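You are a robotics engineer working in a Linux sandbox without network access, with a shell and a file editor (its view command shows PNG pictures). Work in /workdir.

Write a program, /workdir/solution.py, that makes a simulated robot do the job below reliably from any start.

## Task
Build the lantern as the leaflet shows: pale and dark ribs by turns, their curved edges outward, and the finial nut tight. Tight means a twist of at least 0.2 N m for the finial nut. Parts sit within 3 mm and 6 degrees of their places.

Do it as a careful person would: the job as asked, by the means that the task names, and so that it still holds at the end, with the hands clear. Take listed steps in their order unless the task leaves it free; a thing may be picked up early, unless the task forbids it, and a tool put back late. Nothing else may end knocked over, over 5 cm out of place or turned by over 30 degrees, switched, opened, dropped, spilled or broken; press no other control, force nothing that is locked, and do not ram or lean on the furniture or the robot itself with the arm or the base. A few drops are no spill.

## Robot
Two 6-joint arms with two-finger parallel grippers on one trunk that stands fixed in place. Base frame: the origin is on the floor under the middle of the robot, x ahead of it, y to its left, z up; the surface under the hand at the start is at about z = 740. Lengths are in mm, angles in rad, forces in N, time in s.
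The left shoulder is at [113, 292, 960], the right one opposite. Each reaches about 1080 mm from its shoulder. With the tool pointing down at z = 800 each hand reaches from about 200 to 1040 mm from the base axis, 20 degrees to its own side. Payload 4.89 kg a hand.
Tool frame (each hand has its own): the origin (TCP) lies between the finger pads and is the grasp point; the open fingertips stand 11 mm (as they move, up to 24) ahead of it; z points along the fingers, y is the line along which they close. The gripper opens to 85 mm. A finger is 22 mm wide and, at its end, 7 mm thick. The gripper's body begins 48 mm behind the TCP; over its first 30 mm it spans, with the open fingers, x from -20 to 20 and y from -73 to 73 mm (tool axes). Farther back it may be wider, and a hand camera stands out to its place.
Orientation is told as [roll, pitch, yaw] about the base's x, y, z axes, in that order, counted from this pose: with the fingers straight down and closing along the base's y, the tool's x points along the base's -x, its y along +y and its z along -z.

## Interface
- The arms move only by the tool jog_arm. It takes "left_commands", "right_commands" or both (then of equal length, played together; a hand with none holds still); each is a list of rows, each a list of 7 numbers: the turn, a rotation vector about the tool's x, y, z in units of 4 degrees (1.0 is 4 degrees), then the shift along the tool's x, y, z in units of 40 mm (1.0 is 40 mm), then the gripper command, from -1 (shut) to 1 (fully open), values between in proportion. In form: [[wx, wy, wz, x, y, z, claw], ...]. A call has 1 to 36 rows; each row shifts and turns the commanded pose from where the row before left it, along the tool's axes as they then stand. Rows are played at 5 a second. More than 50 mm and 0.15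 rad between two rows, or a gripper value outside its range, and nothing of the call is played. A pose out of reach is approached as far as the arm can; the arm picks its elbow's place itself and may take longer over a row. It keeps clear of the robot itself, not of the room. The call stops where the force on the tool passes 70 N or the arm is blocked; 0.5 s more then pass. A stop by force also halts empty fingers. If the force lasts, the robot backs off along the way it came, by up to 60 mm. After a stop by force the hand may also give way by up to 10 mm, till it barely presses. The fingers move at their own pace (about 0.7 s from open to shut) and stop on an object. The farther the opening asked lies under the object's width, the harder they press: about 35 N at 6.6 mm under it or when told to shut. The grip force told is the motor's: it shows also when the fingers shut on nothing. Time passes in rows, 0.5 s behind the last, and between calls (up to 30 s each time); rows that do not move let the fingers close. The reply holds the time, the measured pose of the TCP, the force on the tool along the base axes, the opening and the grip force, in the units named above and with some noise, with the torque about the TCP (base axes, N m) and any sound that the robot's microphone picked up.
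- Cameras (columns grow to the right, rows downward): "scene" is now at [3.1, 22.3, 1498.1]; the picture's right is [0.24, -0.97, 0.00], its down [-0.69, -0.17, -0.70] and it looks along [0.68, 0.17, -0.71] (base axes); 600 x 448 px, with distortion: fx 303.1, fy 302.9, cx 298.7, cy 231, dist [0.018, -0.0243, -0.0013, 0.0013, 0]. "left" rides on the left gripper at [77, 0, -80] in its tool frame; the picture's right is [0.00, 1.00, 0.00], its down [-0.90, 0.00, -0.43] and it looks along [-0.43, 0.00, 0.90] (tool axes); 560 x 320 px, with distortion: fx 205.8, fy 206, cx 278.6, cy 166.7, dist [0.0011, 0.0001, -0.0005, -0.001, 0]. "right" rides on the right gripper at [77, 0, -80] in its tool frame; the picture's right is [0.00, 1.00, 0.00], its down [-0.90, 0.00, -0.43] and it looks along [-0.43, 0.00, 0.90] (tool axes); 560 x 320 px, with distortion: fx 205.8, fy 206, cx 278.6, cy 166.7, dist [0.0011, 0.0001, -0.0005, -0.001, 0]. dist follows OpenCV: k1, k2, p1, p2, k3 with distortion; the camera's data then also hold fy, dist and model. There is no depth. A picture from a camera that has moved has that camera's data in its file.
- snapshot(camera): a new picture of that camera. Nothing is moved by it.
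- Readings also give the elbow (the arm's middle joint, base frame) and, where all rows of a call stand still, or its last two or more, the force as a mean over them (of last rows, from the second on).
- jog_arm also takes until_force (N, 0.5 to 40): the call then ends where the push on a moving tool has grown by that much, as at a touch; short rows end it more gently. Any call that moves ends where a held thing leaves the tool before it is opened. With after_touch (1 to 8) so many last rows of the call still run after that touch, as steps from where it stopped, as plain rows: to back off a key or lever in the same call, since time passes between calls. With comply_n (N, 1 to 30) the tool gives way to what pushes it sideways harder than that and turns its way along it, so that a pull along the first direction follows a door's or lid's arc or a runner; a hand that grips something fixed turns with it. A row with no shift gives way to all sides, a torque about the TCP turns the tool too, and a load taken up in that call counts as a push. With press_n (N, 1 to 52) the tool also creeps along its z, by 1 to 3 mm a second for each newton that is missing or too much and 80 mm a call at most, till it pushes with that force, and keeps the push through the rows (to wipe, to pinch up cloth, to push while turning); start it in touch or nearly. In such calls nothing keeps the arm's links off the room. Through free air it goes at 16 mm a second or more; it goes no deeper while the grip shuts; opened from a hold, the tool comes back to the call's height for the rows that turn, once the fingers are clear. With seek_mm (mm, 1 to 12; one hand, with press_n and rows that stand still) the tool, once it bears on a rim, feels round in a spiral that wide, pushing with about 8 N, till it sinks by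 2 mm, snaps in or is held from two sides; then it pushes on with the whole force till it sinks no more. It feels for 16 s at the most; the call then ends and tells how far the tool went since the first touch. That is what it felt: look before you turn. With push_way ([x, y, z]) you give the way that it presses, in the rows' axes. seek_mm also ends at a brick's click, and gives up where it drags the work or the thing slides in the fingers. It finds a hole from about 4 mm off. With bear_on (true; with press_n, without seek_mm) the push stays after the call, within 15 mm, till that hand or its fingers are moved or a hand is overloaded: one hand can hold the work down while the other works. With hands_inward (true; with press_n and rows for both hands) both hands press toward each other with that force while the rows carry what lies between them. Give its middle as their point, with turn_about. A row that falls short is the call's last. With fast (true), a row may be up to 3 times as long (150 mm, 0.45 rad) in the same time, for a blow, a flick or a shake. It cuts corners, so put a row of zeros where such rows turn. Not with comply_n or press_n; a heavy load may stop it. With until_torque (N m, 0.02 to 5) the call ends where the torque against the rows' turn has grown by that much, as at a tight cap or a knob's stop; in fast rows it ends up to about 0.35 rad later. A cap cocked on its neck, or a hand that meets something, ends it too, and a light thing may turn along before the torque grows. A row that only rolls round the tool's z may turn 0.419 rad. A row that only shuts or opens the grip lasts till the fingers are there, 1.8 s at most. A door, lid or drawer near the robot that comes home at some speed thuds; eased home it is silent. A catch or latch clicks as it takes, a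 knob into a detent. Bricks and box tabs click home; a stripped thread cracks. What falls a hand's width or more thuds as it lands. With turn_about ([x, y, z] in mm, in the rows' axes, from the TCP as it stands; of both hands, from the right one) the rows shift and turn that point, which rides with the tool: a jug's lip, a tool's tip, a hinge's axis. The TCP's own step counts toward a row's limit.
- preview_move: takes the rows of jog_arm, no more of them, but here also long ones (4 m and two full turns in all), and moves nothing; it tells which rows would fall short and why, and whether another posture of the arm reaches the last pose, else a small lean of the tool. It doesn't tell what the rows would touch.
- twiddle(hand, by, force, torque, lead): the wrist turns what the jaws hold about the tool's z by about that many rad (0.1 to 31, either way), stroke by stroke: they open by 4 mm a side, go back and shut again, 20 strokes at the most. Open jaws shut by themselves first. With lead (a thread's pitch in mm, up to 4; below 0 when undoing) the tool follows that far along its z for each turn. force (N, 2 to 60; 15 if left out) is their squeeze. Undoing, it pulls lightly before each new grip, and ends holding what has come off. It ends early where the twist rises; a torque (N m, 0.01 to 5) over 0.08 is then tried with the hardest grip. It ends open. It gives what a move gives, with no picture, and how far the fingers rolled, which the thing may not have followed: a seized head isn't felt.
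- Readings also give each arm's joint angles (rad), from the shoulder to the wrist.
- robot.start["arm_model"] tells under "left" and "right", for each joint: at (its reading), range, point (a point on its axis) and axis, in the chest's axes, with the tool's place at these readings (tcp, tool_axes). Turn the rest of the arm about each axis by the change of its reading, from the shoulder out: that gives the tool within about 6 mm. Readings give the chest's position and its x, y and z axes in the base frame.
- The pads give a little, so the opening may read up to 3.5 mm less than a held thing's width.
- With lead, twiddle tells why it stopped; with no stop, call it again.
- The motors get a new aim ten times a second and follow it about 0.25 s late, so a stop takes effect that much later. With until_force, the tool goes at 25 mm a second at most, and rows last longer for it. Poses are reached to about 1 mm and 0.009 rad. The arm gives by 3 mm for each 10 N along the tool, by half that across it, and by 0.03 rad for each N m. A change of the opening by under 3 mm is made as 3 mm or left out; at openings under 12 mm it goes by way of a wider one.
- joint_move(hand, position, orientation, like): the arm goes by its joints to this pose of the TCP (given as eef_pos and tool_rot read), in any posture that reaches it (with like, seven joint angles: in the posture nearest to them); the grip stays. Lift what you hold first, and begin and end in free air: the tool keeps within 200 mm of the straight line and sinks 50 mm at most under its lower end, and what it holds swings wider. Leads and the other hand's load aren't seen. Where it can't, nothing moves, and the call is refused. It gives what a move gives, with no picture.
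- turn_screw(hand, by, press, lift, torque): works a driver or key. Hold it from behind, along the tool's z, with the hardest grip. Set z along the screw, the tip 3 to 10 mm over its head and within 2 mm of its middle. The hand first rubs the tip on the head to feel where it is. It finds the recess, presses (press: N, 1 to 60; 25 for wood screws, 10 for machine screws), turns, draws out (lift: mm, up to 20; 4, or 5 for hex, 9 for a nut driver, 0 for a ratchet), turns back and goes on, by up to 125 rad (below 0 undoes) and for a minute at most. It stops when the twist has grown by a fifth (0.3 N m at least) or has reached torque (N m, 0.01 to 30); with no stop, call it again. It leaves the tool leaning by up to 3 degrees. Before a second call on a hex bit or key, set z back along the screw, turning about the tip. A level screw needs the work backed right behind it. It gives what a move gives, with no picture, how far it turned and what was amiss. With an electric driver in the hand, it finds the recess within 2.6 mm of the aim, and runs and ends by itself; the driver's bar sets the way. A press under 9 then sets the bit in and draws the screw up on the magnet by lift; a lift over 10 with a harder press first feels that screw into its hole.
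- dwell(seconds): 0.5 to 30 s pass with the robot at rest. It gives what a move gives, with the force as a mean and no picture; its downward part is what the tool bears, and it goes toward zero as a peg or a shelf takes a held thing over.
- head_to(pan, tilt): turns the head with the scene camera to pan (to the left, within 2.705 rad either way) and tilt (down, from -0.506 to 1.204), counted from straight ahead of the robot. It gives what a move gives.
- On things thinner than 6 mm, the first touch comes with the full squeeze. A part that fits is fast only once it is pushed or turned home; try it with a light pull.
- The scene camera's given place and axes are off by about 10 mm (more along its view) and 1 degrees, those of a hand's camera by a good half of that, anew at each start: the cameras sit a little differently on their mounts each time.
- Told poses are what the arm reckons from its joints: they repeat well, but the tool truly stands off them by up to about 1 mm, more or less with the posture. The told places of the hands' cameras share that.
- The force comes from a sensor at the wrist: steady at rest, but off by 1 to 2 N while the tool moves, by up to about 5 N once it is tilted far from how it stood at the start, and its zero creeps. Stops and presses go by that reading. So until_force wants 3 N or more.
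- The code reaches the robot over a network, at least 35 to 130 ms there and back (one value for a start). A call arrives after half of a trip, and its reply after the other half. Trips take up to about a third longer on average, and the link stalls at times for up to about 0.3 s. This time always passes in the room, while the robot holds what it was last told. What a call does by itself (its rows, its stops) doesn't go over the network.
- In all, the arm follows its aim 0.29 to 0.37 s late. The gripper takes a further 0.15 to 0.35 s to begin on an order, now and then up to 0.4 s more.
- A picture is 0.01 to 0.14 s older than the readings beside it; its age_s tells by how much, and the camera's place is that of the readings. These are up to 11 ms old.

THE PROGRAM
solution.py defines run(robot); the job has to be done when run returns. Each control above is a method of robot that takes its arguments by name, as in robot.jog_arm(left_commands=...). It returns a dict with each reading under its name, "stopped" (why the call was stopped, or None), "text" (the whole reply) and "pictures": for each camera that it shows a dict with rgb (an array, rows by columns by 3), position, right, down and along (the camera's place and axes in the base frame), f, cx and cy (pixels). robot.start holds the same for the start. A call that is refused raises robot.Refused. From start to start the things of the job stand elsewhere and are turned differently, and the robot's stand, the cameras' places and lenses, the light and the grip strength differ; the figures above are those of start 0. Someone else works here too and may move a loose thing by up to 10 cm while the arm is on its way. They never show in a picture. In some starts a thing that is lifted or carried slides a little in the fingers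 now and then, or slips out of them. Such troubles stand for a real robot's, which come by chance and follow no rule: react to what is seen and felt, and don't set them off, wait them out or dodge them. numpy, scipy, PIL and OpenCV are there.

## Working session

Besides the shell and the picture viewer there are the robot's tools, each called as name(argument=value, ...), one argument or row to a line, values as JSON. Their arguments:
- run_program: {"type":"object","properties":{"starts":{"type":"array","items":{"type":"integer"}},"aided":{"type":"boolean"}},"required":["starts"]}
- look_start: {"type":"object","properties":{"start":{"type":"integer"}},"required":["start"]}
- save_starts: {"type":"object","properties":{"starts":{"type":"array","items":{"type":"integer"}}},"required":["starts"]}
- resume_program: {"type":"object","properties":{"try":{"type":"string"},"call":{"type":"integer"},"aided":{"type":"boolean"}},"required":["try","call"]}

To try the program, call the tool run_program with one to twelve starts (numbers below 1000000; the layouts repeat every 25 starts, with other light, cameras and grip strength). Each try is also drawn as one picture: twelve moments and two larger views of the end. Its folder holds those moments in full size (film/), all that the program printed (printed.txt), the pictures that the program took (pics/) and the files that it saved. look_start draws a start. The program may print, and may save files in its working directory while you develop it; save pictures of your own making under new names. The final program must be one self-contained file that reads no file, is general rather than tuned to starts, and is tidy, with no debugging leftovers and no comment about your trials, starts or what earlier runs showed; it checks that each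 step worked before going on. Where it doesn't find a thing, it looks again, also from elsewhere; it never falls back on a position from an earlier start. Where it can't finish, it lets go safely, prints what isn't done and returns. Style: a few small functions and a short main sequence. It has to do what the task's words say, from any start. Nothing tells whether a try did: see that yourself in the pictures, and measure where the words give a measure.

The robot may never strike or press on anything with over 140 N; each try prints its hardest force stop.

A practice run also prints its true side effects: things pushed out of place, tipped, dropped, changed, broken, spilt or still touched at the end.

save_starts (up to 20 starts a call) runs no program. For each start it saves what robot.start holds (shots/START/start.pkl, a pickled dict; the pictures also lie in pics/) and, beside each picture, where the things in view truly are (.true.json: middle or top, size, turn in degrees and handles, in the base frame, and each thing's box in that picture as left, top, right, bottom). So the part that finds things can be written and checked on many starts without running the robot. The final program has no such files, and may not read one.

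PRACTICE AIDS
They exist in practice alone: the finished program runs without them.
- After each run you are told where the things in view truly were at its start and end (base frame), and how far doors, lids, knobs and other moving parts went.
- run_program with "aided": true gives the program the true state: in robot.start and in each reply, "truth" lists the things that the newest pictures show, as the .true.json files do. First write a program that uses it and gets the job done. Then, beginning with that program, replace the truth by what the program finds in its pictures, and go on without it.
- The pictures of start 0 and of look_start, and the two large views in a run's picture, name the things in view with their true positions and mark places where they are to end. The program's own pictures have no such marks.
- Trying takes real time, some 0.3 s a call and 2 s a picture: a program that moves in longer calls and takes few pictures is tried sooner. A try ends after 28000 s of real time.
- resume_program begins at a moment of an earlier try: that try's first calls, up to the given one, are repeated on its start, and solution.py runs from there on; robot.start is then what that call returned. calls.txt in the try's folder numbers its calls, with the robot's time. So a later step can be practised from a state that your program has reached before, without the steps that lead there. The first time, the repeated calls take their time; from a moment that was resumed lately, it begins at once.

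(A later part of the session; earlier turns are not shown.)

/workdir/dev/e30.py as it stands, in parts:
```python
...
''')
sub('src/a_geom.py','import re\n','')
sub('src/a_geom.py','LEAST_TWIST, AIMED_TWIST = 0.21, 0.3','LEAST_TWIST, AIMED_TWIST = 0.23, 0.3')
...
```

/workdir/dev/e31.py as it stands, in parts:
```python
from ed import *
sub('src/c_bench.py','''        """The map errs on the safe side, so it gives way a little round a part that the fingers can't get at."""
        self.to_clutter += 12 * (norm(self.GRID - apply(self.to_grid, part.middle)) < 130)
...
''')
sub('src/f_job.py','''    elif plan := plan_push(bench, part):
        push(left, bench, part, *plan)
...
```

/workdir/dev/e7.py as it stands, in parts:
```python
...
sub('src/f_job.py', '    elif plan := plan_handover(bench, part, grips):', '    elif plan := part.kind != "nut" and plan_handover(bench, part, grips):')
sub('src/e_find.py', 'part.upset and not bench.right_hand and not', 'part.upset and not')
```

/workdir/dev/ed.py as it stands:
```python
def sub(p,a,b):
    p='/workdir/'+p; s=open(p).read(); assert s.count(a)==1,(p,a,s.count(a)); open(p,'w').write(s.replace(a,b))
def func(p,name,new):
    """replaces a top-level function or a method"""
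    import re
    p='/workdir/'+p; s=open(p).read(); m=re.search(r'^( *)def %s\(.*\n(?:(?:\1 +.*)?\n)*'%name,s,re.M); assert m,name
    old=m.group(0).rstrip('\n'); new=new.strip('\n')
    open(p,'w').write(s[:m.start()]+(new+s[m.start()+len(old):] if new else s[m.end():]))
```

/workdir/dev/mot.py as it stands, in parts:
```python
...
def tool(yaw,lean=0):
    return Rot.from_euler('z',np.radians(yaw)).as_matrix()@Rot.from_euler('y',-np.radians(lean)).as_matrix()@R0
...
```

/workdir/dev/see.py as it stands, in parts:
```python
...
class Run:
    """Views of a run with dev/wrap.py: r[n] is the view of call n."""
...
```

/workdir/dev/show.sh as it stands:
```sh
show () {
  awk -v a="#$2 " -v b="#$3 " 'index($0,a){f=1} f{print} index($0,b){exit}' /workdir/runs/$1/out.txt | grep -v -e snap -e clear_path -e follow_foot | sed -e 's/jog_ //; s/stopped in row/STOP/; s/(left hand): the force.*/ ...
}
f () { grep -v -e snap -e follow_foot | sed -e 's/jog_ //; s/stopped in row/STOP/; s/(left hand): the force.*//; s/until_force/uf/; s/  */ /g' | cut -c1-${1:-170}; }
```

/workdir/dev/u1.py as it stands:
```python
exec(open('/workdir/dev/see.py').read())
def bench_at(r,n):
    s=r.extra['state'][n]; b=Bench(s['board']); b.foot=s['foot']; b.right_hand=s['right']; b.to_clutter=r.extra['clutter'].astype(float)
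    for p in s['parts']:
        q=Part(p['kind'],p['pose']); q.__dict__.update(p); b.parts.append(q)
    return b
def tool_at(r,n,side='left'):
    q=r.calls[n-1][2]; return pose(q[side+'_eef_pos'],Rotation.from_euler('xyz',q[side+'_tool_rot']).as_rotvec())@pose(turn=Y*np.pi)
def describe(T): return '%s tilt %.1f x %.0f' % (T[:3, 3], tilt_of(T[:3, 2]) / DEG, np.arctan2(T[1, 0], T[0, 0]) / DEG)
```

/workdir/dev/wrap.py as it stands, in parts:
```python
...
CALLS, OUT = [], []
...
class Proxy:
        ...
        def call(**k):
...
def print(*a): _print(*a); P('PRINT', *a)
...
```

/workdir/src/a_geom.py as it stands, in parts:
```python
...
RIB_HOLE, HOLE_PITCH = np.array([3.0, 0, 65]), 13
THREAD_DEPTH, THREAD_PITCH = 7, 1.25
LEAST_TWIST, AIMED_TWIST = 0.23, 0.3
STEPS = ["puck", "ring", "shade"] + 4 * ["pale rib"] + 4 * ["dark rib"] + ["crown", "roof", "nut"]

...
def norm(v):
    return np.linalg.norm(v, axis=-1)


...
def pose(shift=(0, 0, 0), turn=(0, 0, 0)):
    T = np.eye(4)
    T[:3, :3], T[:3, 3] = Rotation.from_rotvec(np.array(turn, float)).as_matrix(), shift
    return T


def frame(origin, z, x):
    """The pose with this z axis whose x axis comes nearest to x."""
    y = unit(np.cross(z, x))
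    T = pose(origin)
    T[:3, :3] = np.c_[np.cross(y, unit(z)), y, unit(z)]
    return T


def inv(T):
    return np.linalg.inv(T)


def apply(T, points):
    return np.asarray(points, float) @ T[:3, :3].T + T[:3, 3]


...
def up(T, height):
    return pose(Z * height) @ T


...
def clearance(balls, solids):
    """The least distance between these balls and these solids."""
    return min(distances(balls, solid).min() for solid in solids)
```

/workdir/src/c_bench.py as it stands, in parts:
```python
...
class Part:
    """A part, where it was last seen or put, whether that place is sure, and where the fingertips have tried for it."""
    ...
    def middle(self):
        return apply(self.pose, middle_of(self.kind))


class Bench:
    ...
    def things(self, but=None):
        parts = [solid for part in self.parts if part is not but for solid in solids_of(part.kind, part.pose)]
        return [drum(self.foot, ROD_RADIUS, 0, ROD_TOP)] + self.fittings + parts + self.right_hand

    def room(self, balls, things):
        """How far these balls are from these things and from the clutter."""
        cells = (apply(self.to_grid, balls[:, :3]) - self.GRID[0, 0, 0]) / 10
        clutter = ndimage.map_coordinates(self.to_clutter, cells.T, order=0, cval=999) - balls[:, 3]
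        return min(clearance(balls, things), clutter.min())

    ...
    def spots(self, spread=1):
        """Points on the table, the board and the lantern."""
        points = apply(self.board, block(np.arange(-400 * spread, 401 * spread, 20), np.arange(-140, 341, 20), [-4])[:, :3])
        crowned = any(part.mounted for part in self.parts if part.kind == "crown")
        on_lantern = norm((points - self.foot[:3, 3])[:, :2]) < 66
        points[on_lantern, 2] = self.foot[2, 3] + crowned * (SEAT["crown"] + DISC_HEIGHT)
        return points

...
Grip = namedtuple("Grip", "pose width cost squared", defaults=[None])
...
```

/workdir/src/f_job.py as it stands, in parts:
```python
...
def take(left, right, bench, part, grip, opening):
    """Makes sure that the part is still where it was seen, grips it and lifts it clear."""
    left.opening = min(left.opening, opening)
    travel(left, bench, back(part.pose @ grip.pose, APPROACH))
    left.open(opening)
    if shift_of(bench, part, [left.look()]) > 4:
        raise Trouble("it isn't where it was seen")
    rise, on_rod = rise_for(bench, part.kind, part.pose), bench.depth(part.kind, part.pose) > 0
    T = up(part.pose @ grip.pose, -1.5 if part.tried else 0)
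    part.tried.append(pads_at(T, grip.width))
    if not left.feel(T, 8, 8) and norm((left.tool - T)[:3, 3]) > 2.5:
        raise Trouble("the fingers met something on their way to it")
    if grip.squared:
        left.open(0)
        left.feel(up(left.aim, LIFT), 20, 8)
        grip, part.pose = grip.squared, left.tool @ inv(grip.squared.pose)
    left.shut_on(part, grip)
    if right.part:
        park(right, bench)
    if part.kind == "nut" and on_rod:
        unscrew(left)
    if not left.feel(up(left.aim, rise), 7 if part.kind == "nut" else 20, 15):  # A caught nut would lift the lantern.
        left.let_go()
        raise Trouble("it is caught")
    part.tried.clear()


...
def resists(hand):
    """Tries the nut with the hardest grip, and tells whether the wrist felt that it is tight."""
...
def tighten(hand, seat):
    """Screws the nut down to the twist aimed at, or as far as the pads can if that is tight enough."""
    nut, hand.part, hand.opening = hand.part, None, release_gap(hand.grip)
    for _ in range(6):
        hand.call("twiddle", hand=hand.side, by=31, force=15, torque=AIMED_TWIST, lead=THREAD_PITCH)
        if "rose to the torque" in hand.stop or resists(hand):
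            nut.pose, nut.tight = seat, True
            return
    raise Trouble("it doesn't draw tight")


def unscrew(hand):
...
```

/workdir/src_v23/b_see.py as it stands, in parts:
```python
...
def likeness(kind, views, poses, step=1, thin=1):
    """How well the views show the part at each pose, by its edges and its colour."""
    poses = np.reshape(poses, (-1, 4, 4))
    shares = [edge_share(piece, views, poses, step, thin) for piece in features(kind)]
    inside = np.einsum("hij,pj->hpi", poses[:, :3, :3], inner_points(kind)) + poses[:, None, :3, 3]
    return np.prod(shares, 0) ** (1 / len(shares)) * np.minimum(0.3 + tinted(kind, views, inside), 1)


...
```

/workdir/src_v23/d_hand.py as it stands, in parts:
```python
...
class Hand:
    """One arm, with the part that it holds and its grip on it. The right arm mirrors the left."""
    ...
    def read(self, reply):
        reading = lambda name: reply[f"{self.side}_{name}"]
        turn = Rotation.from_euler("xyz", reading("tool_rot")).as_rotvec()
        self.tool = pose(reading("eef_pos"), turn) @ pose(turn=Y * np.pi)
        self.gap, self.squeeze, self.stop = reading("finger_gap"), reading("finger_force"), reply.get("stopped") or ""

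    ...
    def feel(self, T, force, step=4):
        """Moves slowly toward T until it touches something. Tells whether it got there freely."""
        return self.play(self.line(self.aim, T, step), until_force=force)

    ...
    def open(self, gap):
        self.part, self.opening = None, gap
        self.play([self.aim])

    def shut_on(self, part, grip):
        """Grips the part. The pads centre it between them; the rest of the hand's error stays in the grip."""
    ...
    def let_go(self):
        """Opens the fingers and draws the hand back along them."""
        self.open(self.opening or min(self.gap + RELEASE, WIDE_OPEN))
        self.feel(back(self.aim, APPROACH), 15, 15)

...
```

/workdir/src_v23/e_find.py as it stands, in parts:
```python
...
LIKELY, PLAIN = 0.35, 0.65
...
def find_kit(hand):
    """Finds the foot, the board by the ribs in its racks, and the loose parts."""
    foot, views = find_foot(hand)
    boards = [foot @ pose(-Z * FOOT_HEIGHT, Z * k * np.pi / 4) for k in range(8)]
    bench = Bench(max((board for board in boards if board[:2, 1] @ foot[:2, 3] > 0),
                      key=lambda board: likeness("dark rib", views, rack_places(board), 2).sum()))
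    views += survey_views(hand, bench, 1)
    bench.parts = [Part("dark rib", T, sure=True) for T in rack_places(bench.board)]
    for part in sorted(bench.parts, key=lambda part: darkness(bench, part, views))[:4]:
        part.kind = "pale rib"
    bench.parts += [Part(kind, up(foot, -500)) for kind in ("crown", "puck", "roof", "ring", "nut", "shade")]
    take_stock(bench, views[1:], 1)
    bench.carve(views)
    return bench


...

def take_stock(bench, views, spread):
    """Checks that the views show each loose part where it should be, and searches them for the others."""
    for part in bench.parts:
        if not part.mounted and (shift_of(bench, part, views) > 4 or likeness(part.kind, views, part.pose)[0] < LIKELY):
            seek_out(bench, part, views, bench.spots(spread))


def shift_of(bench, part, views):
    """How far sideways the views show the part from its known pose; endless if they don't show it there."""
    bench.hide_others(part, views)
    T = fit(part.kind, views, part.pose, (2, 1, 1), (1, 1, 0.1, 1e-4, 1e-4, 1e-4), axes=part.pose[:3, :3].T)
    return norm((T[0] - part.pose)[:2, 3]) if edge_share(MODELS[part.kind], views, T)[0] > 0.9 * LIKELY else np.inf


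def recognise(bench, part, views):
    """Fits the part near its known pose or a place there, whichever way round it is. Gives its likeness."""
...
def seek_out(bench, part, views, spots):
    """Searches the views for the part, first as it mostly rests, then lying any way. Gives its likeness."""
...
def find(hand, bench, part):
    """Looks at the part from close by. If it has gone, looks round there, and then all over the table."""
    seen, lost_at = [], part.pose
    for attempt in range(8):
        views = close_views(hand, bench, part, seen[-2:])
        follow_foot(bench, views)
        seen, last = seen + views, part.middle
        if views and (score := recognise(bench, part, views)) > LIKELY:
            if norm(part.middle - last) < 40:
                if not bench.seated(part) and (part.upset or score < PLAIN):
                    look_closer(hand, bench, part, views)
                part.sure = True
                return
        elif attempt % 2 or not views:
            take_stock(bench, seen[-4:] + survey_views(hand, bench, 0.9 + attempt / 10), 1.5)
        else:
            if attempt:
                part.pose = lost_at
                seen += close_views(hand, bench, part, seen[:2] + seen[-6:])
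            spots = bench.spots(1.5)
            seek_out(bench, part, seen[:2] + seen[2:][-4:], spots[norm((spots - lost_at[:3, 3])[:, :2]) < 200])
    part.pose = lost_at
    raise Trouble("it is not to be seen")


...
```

```bash
cd /workdir && . dev/show.sh; grep -e "^mount" -e PRINT -e "^push" -e plan_push -e look_closer -e "^take" -e "^put" -e hand_over runs/029_start387/out.txt | f 150 | cut -c1-150 | head -60
```

```text
mount puck
 look_closer (0.6s) puck [887.3 479.1 752.6] tilt 90.0 x 138 ERR [164. 195.4 -31.4] true tilt 0 yaw 45.0
PRINT The puck: there is no way to grip it.
PRINT The puck: it is not to be seen.
 look_closer (0.9s) puck [727.9 290.6 792.7] tilt 180.0 x -11 ERR [-1.1 0.6 0.2] true tilt 0 yaw 45.0
take puck
hand_over
 look_closer (0.5s) puck [ 662. 181.2 1014. ] tilt 180.0 x 94 ERR [-1. 0.2 -1.5] true tilt 180 yaw 138.0
take puck
put
 look_closer (0.7s) puck [727.7 290.3 791.8] tilt 180.0 x 132 ERR [-1.3 0.3 -0.7] true tilt 180 yaw 83.0
take puck
hand_over
 look_closer (0.9s) puck [661.2 181.5 995.5] tilt 0.0 x 33 ERR [-0.8 -0.5 -1. ] true tilt 0 yaw 94.0
take puck
put
mount ring
 look_closer (0.9s) ring [ 765.5 -100.9 737.6] tilt 41.5 x 53 ERR [ 19.1 -258.9 -19.9] true tilt 180 yaw 93.0
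PRINT The ring: there is no way to grip it.
 look_closer (1.0s) ring [ 765.1 -101.3 737.6] tilt 43.3 x 55 ERR [ 18.9 -259.3 -20.1] true tilt 180 yaw 93.0
 plan_push (2.3s) [ 737.6 -123.3 766.6] tilt 160.0 x 120 to [776.5 -84.4 766.6]
push ring
 look_closer (0.8s) ring [771.9 -96.3 732.9] tilt 60.9 x 47 ERR [ 26.3 -255.3 -26.2] true tilt 180 yaw 93.0
PRINT The ring: there is no way to grip it.
 look_closer (0.5s) ring [ 779.2 -103.8 745. ] tilt 136.2 x -148 ERR [ 27.5 -255.6 -21.3] true tilt 180 yaw 93.0
 plan_push (0.1s) [ 776.5 -123.3 764. ] tilt 160.0 x 180 to [776.5 -68.3 764. ]
push ring
 look_closer (0.4s) ring [ 784.5 -103.4 744. ] tilt 134.2 x -146 ERR [ 32.8 -255.1 -22.2] true tilt 180 yaw 93.0
 plan_push (0.3s) [ 812.8 -100.1 762.5] tilt 180.0 x 90 to [ 757.8 -100.1 762.5]
push ring
PRINT The ring: the left hand was held up.
 look_closer (0.5s) ring [748.7 155.1 766. ] tilt 180.0 x 87 ERR [-0.3 0.1 -2. ] true tilt 180 yaw 93.0
take ring
hand_over
 look_closer (0.9s) ring [661.2 181.3 999.1] tilt 0.0 x -43 ERR [-0.8 0.3 -1.9] true tilt 0 yaw -37.0
take ring
put
mount shade
 look_closer (0.8s) shade [892.3 56.9 767.3] tilt 90.0 x 135 ERR [-1.8 2.3 -1.7] true tilt 90 yaw -46.0
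take shade
hand_over
take shade
put
PRINT The lantern is built and its nut is tight.
```

```bash
cd /workdir && cat > dev/z8.py <<'E'
exec(open('/workdir/dev/u1.py').read())
for name,kind in (('026_start384','ring'),('029_start387','ring'),('026_start387','shade')):
    r=Run(name); last=None
    clutter=(Run('026_start387') if name[:3]=='029' else r).extra['clutter'].astype(float); filled=clutter<=-9
    S=ndimage.distance_transform_edt(~filled,10)-np.maximum(ndimage.distance_transform_edt(filled,10),10)
    for n in sorted(r.extra['state']):
        b=bench_at(r,n); b.to_clutter=S
        p=[q for q in b.parts if q.kind==kind]
        if not p: continue
        p=p[0]; m=apply(inv(b.board),p.middle)
        if m[1]>200 and (last is None or norm(m-last)>12):
            print(name,n,m,'signed',round(b.room(np.r_[p.middle,0][None],b.things(p)[:1]))); last=m
E
python3 dev/z8.py | head -40; grep -E "recognise.* ring|seek_out.* ring" runs/029_start387/out.txt | cut -c1-75 | head -12
```

```text
026_start384 83 [ 62.35 281.23   4.66] signed 0
026_start384 87 [ 75.99 293.23  -6.18] signed -10
026_start384 97 [ 59.96 283.86  -0.61] signed 0
026_start384 107 [ 53.86 291.53  -7.69] signed -10
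026_start384 117 [ 40.1  291.65  -5.95] signed -10
026_start384 131 [ 52.21 286.64  -2.73] signed -10
026_start384 141 [ 62.04 294.91  -7.16] signed -10
026_start384 157 [ 49.72 290.76  -5.95] signed -10
026_start384 161 [ 59.64 285.16  -1.48] signed -10
026_start384 171 [ 71.6  295.39  -7.02] signed -20
026_start384 191 [ 59.83 287.44  -3.39] signed -10
029_start387 135 [248.56 298.88   3.75] signed -30
029_start387 252 [252.54 308.15  -7.32] signed -40
029_start387 300 [238.14 314.15  -7.9 ] signed -40
029_start387 316 [ 83.34 292.83   7.25] signed -14
026_start387 25 [122.23 218.64  39.19] signed 50
026_start387 84 [117.   260.3   49.45] signed 10
026_start387 98 [-591.97  211.8    16.55] signed 625
026_start387 112 [-616.67  210.63   26.51] signed 648
026_start387 168 [104.26 269.64  36.05] signed 4
026_start387 191 [110.26 260.3   46.71] signed 10
026_start387 204 [ 96.15 278.97  47.16] signed 0
026_start387 208 [ 19.37 254.85  19.71] signed 20
026_start387 221 [ -1.4  271.51  20.16] signed 0
  seek_out (2.9s) ring 0.47 [727.2 290.2 792.2] tilt 113.7 x -5 ERR [-2.5 -
  seek_out (2.3s) ring 0.49 [736.4 298.7 780.6] tilt 5.9 x 7 ERR [  8.2   8
  seek_out (2.3s) ring 0.46 [760.5 -93.7 747.3] tilt 45.9 x 51 ERR [  35.6 
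  recognise (0.3s) ring 0.47 [ 764.4 -102.8  736.3] tilt 46.9 x 58 ERR [  1
  recognise (0.5s) ring 0.40 [ 765.5 -100.9  737.6] tilt 41.5 x 53 ERR [  1
  recognise (0.3s) ring 0.37 [ 764.9 -101.1  737.6] tilt 43.9 x 56 ERR [  1
  recognise (0.5s) ring 0.36 [ 765.1 -101.3  737.6] tilt 43.3 x 55 ERR [  1
  recognise (0.3s) ring 0.45 [ 768.1 -102.7  751.1] tilt 142.7 x -120 ERR [
  recognise (0.5s) ring 0.37 [771.9 -96.3 732.9] tilt 60.9 x 47 ERR [  26.3
  recognise (0.2s) ring 0.52 [ 779.2 -103.8  745. ] tilt 136.2 x -148 ERR [
  recognise (0.1s) ring 0.32 [ 779.2 -103.8  745. ] tilt 136.2 x -148 ERR [
  recognise (0.1s) ring 0.31 [ 779.2 -103.8  745. ] tilt 136.2 x -148 ERR [
```

```bash
cd /workdir && cat > dev/e32.py <<'E'
from ed import *
func('src/c_bench.py','room','''    def off_clutter(self, points):
        cells = (apply(self.to_grid, points) - self.GRID[0, 0, 0]) / 10
        return ndimage.map_coordinates(self.to_clutter, cells.T, order=0, cval=999)

    def by_clutter(self, part):
        """Whether the part lies by the clutter, where the leaflet's drawings may pass for it."""
        return self.off_clutter(part.middle[None])[0] < 15

    def room(self, balls, things):
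        """How far these balls are from these things and from the clutter."""
        return min(clearance(balls, things), (self.off_clutter(balls[:, :3]) - balls[:, 3]).min())
''')
func('src/e_find.py','take_stock','''def take_stock(bench, views, spread):
    """Checks that the views show each loose part where it should be, and searches them for the others."""
    for part in [part for part in bench.parts if not part.mounted]:
        if bench.by_clutter(part) or shift_of(bench, part, views) > 4 or likeness(part.kind, views, part.pose)[0] < LIKELY:
            seek_out(bench, part, views, bench.spots(spread))
''')
sub('src/e_find.py','''        if views and (score := recognise(bench, part, views)) > LIKELY:
''','''        enough = PLAIN if attempt == 1 and bench.by_clutter(part) else LIKELY
        if views and (score := recognise(bench, part, views)) > enough:
''')
E
(cd dev && python3 e32.py)
cat > dev/t10.py <<'E'


def _run(robot):
    h = Hand(robot, "left"); h.opening = 0
    nut = Part("nut", h.tool); h.grip = Grip(frame(Z * 30, -Z, X), 26.6, 0); h.part = nut
    tighten(h, pose([728.6, 360.1, 918])); print("tight", nut.tight, h.tool[:3, 3])
    h.shut_on(nut, h.grip)
    print("free lift", h.feel(up(h.aim, 45), 7, 15), h.tool[:3, 3], h.stop)
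    h.let_go()
    print('\n'.join(l[:150] for l in OUT if l.startswith('    #')))
E
dev/build.sh dev/wrap.py dev/t10.py
```

```text
1768 solution.py
```

resume_program(
  try="027_start398",
  call=290,
)

```text
start 398: the program ran to its end; ended at 756 s after 14 calls; force stops 0; side effects: none; picture: runs/030_start398/film.png
truly, at the start (base frame, mm): battery puck middle [827.0, 436.0, 758.0], turned -64.0 degrees; lamp ring middle [487.0, 252.0, 756.0], turned 56.0 degrees; tube shade middle [880.0, 293.0, 799.0], turned -12.0 degrees; pale rib middle [879.0, 575.0, 813.0], turned 45.0 degrees; dark rib middle [549.0, 174.0, 813.0], turned -135.0 degrees; pale rib middle [584.0, 139.0, 813.0], turned -135.0 degrees; dark rib middle [915.0, 540.0, 813.0], turned 45.0 degrees; pale rib middle [985.0, 469.0, 813.0], turned 45.0 degrees; dark rib middle [514.0, 210.0, 813.0], turned -135.0 degrees; pale rib middle [620.0, 104.0, 813.0], turned -135.0 degrees; dark rib middle [950.0, 505.0, 813.0], turned 45.0 degrees; slotted crown middle [783.0, 150.0, 758.0], turned 174.0 degrees; lantern roof middle [1034.0, 423.0, 761.0], turned -54.0 degrees; finial nut middle [614.0, 284.0, 762.0], turned -75.0 degrees; address label middle [525.0, -37.0, 815.0], turned -135.0 degrees; label feeder middle [559.0, -71.0, 777.0], turned -135.0 degrees
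truly, at the end (base frame, mm): battery puck middle [728.0, 360.0, 784.0], turned -67.0 degrees; lamp ring middle [728.0, 361.0, 799.0], turned -65.0 degrees; tube shade middle [728.0, 360.0, 825.0], turned -33.0 degrees; pale rib middle [729.0, 414.0, 823.0], turned 89.0 degrees; dark rib middle [689.0, 324.0, 823.0], turned -136.0 degrees; pale rib middle [726.0, 307.0, 823.0], turned -91.0 degrees; dark rib middle [764.0, 322.0, 823.0], turned -47.0 degrees; pale rib middle [781.0, 359.0, 823.0], turned -2.0 degrees; dark rib middle [691.0, 400.0, 823.0], turned 133.0 degrees; pale rib middle [674.0, 362.0, 823.0], turned 178.0 degrees; dark rib middle [767.0, 397.0, 823.0], turned 43.0 degrees; slotted crown middle [727.0, 361.0, 886.0], turned -137.0 degrees; lantern roof middle [727.0, 361.0, 907.0], turned -40.0 degrees; finial nut middle [728.0, 361.0, 930.0], turned -64.0 degrees; lantern foot middle [728.0, 361.0, 840.0], turned -137.0 degrees; lantern kit board middle [753.0, 336.0, 753.0], turned -135.0 degrees
tight True [728.2 360.6 947.4]
free lift False [727.9 360.6 948.5] stopped in row 1 (left hand): the force on the tool changed by as much as was asked; the commanded pose now lies on the row's line, as far along as the tool got
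    #1 t=653 twid l 0 {'by': 31} [728.5 360.3 951.3] F [0.1 0.  0.5] gap 40.7 fingers rolled: 18.5|strokes: 7
    #2 t=658 jog_ l 24  [728.5 360.2 951.1] F [-0.7 -0.5 -0.6] gap 40.7 
    #3 t=660 jog_ l 1  [728.5 360.3 951.2] F [-0.8  0.4 -0.5] gap 26.6 
    #4 t=668 jog_ l 36  [728.6 360.5 950.9] F [ 0.1 -0.3  0. ] gap 26.6 
    #5 t=669 jog_ l 1  [728.6 360.5 950.9] F [ 0.  -0.1  0. ] gap 40.7 
    #6 t=732 twid l 0 {'by': 31} [728.2 360.4 947.9] F [-0.3 -0.2 -0.1] gap 40.7 fingers rolled: 16.93|strokes: 6
    #7 t=738 jog_ l 23  [728.2 360.4 947.5] F [-0.1  0.4 -0.3] gap 40.7 
    #8 t=739 jog_ l 1  [728.2 360.2 947.4] F [-0.8 -0.2 -0.1] gap 26.6 
    #9 t=748 jog_ l 36  [728.2 360.6 947.4] F [-0.2  0.7 -0.5] gap 26.6 stopped in row 29 (left hand): the torque grew by the amount asked; the comman
    #10 t=749 jog_ l 1  [728.2 360.6 947.4] F [ 0.   0.8 -0.2] gap 40.7 
    #11 t=750 jog_ l 1  [728.2 360.6 947.4] F [-0.3  0.8  0.2] gap 26.6 
    #12 t=751 jog_ l 4 {'until_force': 7} [727.9 360.6 948.5] F [-2.9  0.8  1.7] gap 26.6 stopped in row 1 (left hand): the force on the tool changed 
    #13 t=753 jog_ l 1  [728.2 360.6 947.2] F [0.2 0.  0. ] gap 40.7 
    #14 t=756 jog_ l 4 {'until_force': 15} [ 728.1  360.6 1008.2] F [ 0.1  0.1 -0.5] gap 40.7 
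t 755.7 calls 14
```

```bash
cd /workdir && cat > dev/e33.py <<'E'
from ed import *
sub('src/f_job.py','''    for _ in range(6):
        hand.call("twiddle", hand=hand.side, by=31, force=15, torque=AIMED_TWIST, lead=THREAD_PITCH)
        if "rose to the torque" in hand.stop or resists(hand):
''','''    for call in range(6):
        hand.call("twiddle", hand=hand.side, by=31, force=15, torque=AIMED_TWIST, lead=THREAD_PITCH)
        if "rose to the torque" in hand.stop or call >= THREAD_CALLS and resists(hand):
''')
sub('src/a_geom.py','''THREAD_DEPTH, THREAD_PITCH = 7, 1.25
''','''THREAD_DEPTH, THREAD_PITCH = 7, 1.25
THREAD_CALLS = 2  # So many calls of twiddle only run the nut down.
''')
sub('src/f_job.py','''    if part.kind == "nut" and on_rod:
        unscrew(left)
    if not left.feel(up(left.aim, rise), 7 if part.kind == "nut" else 20, 15):  # A caught nut would lift the lantern.
''','''    if screwed := part.kind == "nut" and on_rod:
        unscrew(left)
    if not left.feel(up(left.aim, rise), 7 if screwed else 20, 15):  # A caught nut must not lift the lantern.
''')
E
(cd dev && python3 e33.py); dev/build.sh dev/wrap.py dev/drop.py
```

```text
1788 solution.py
```

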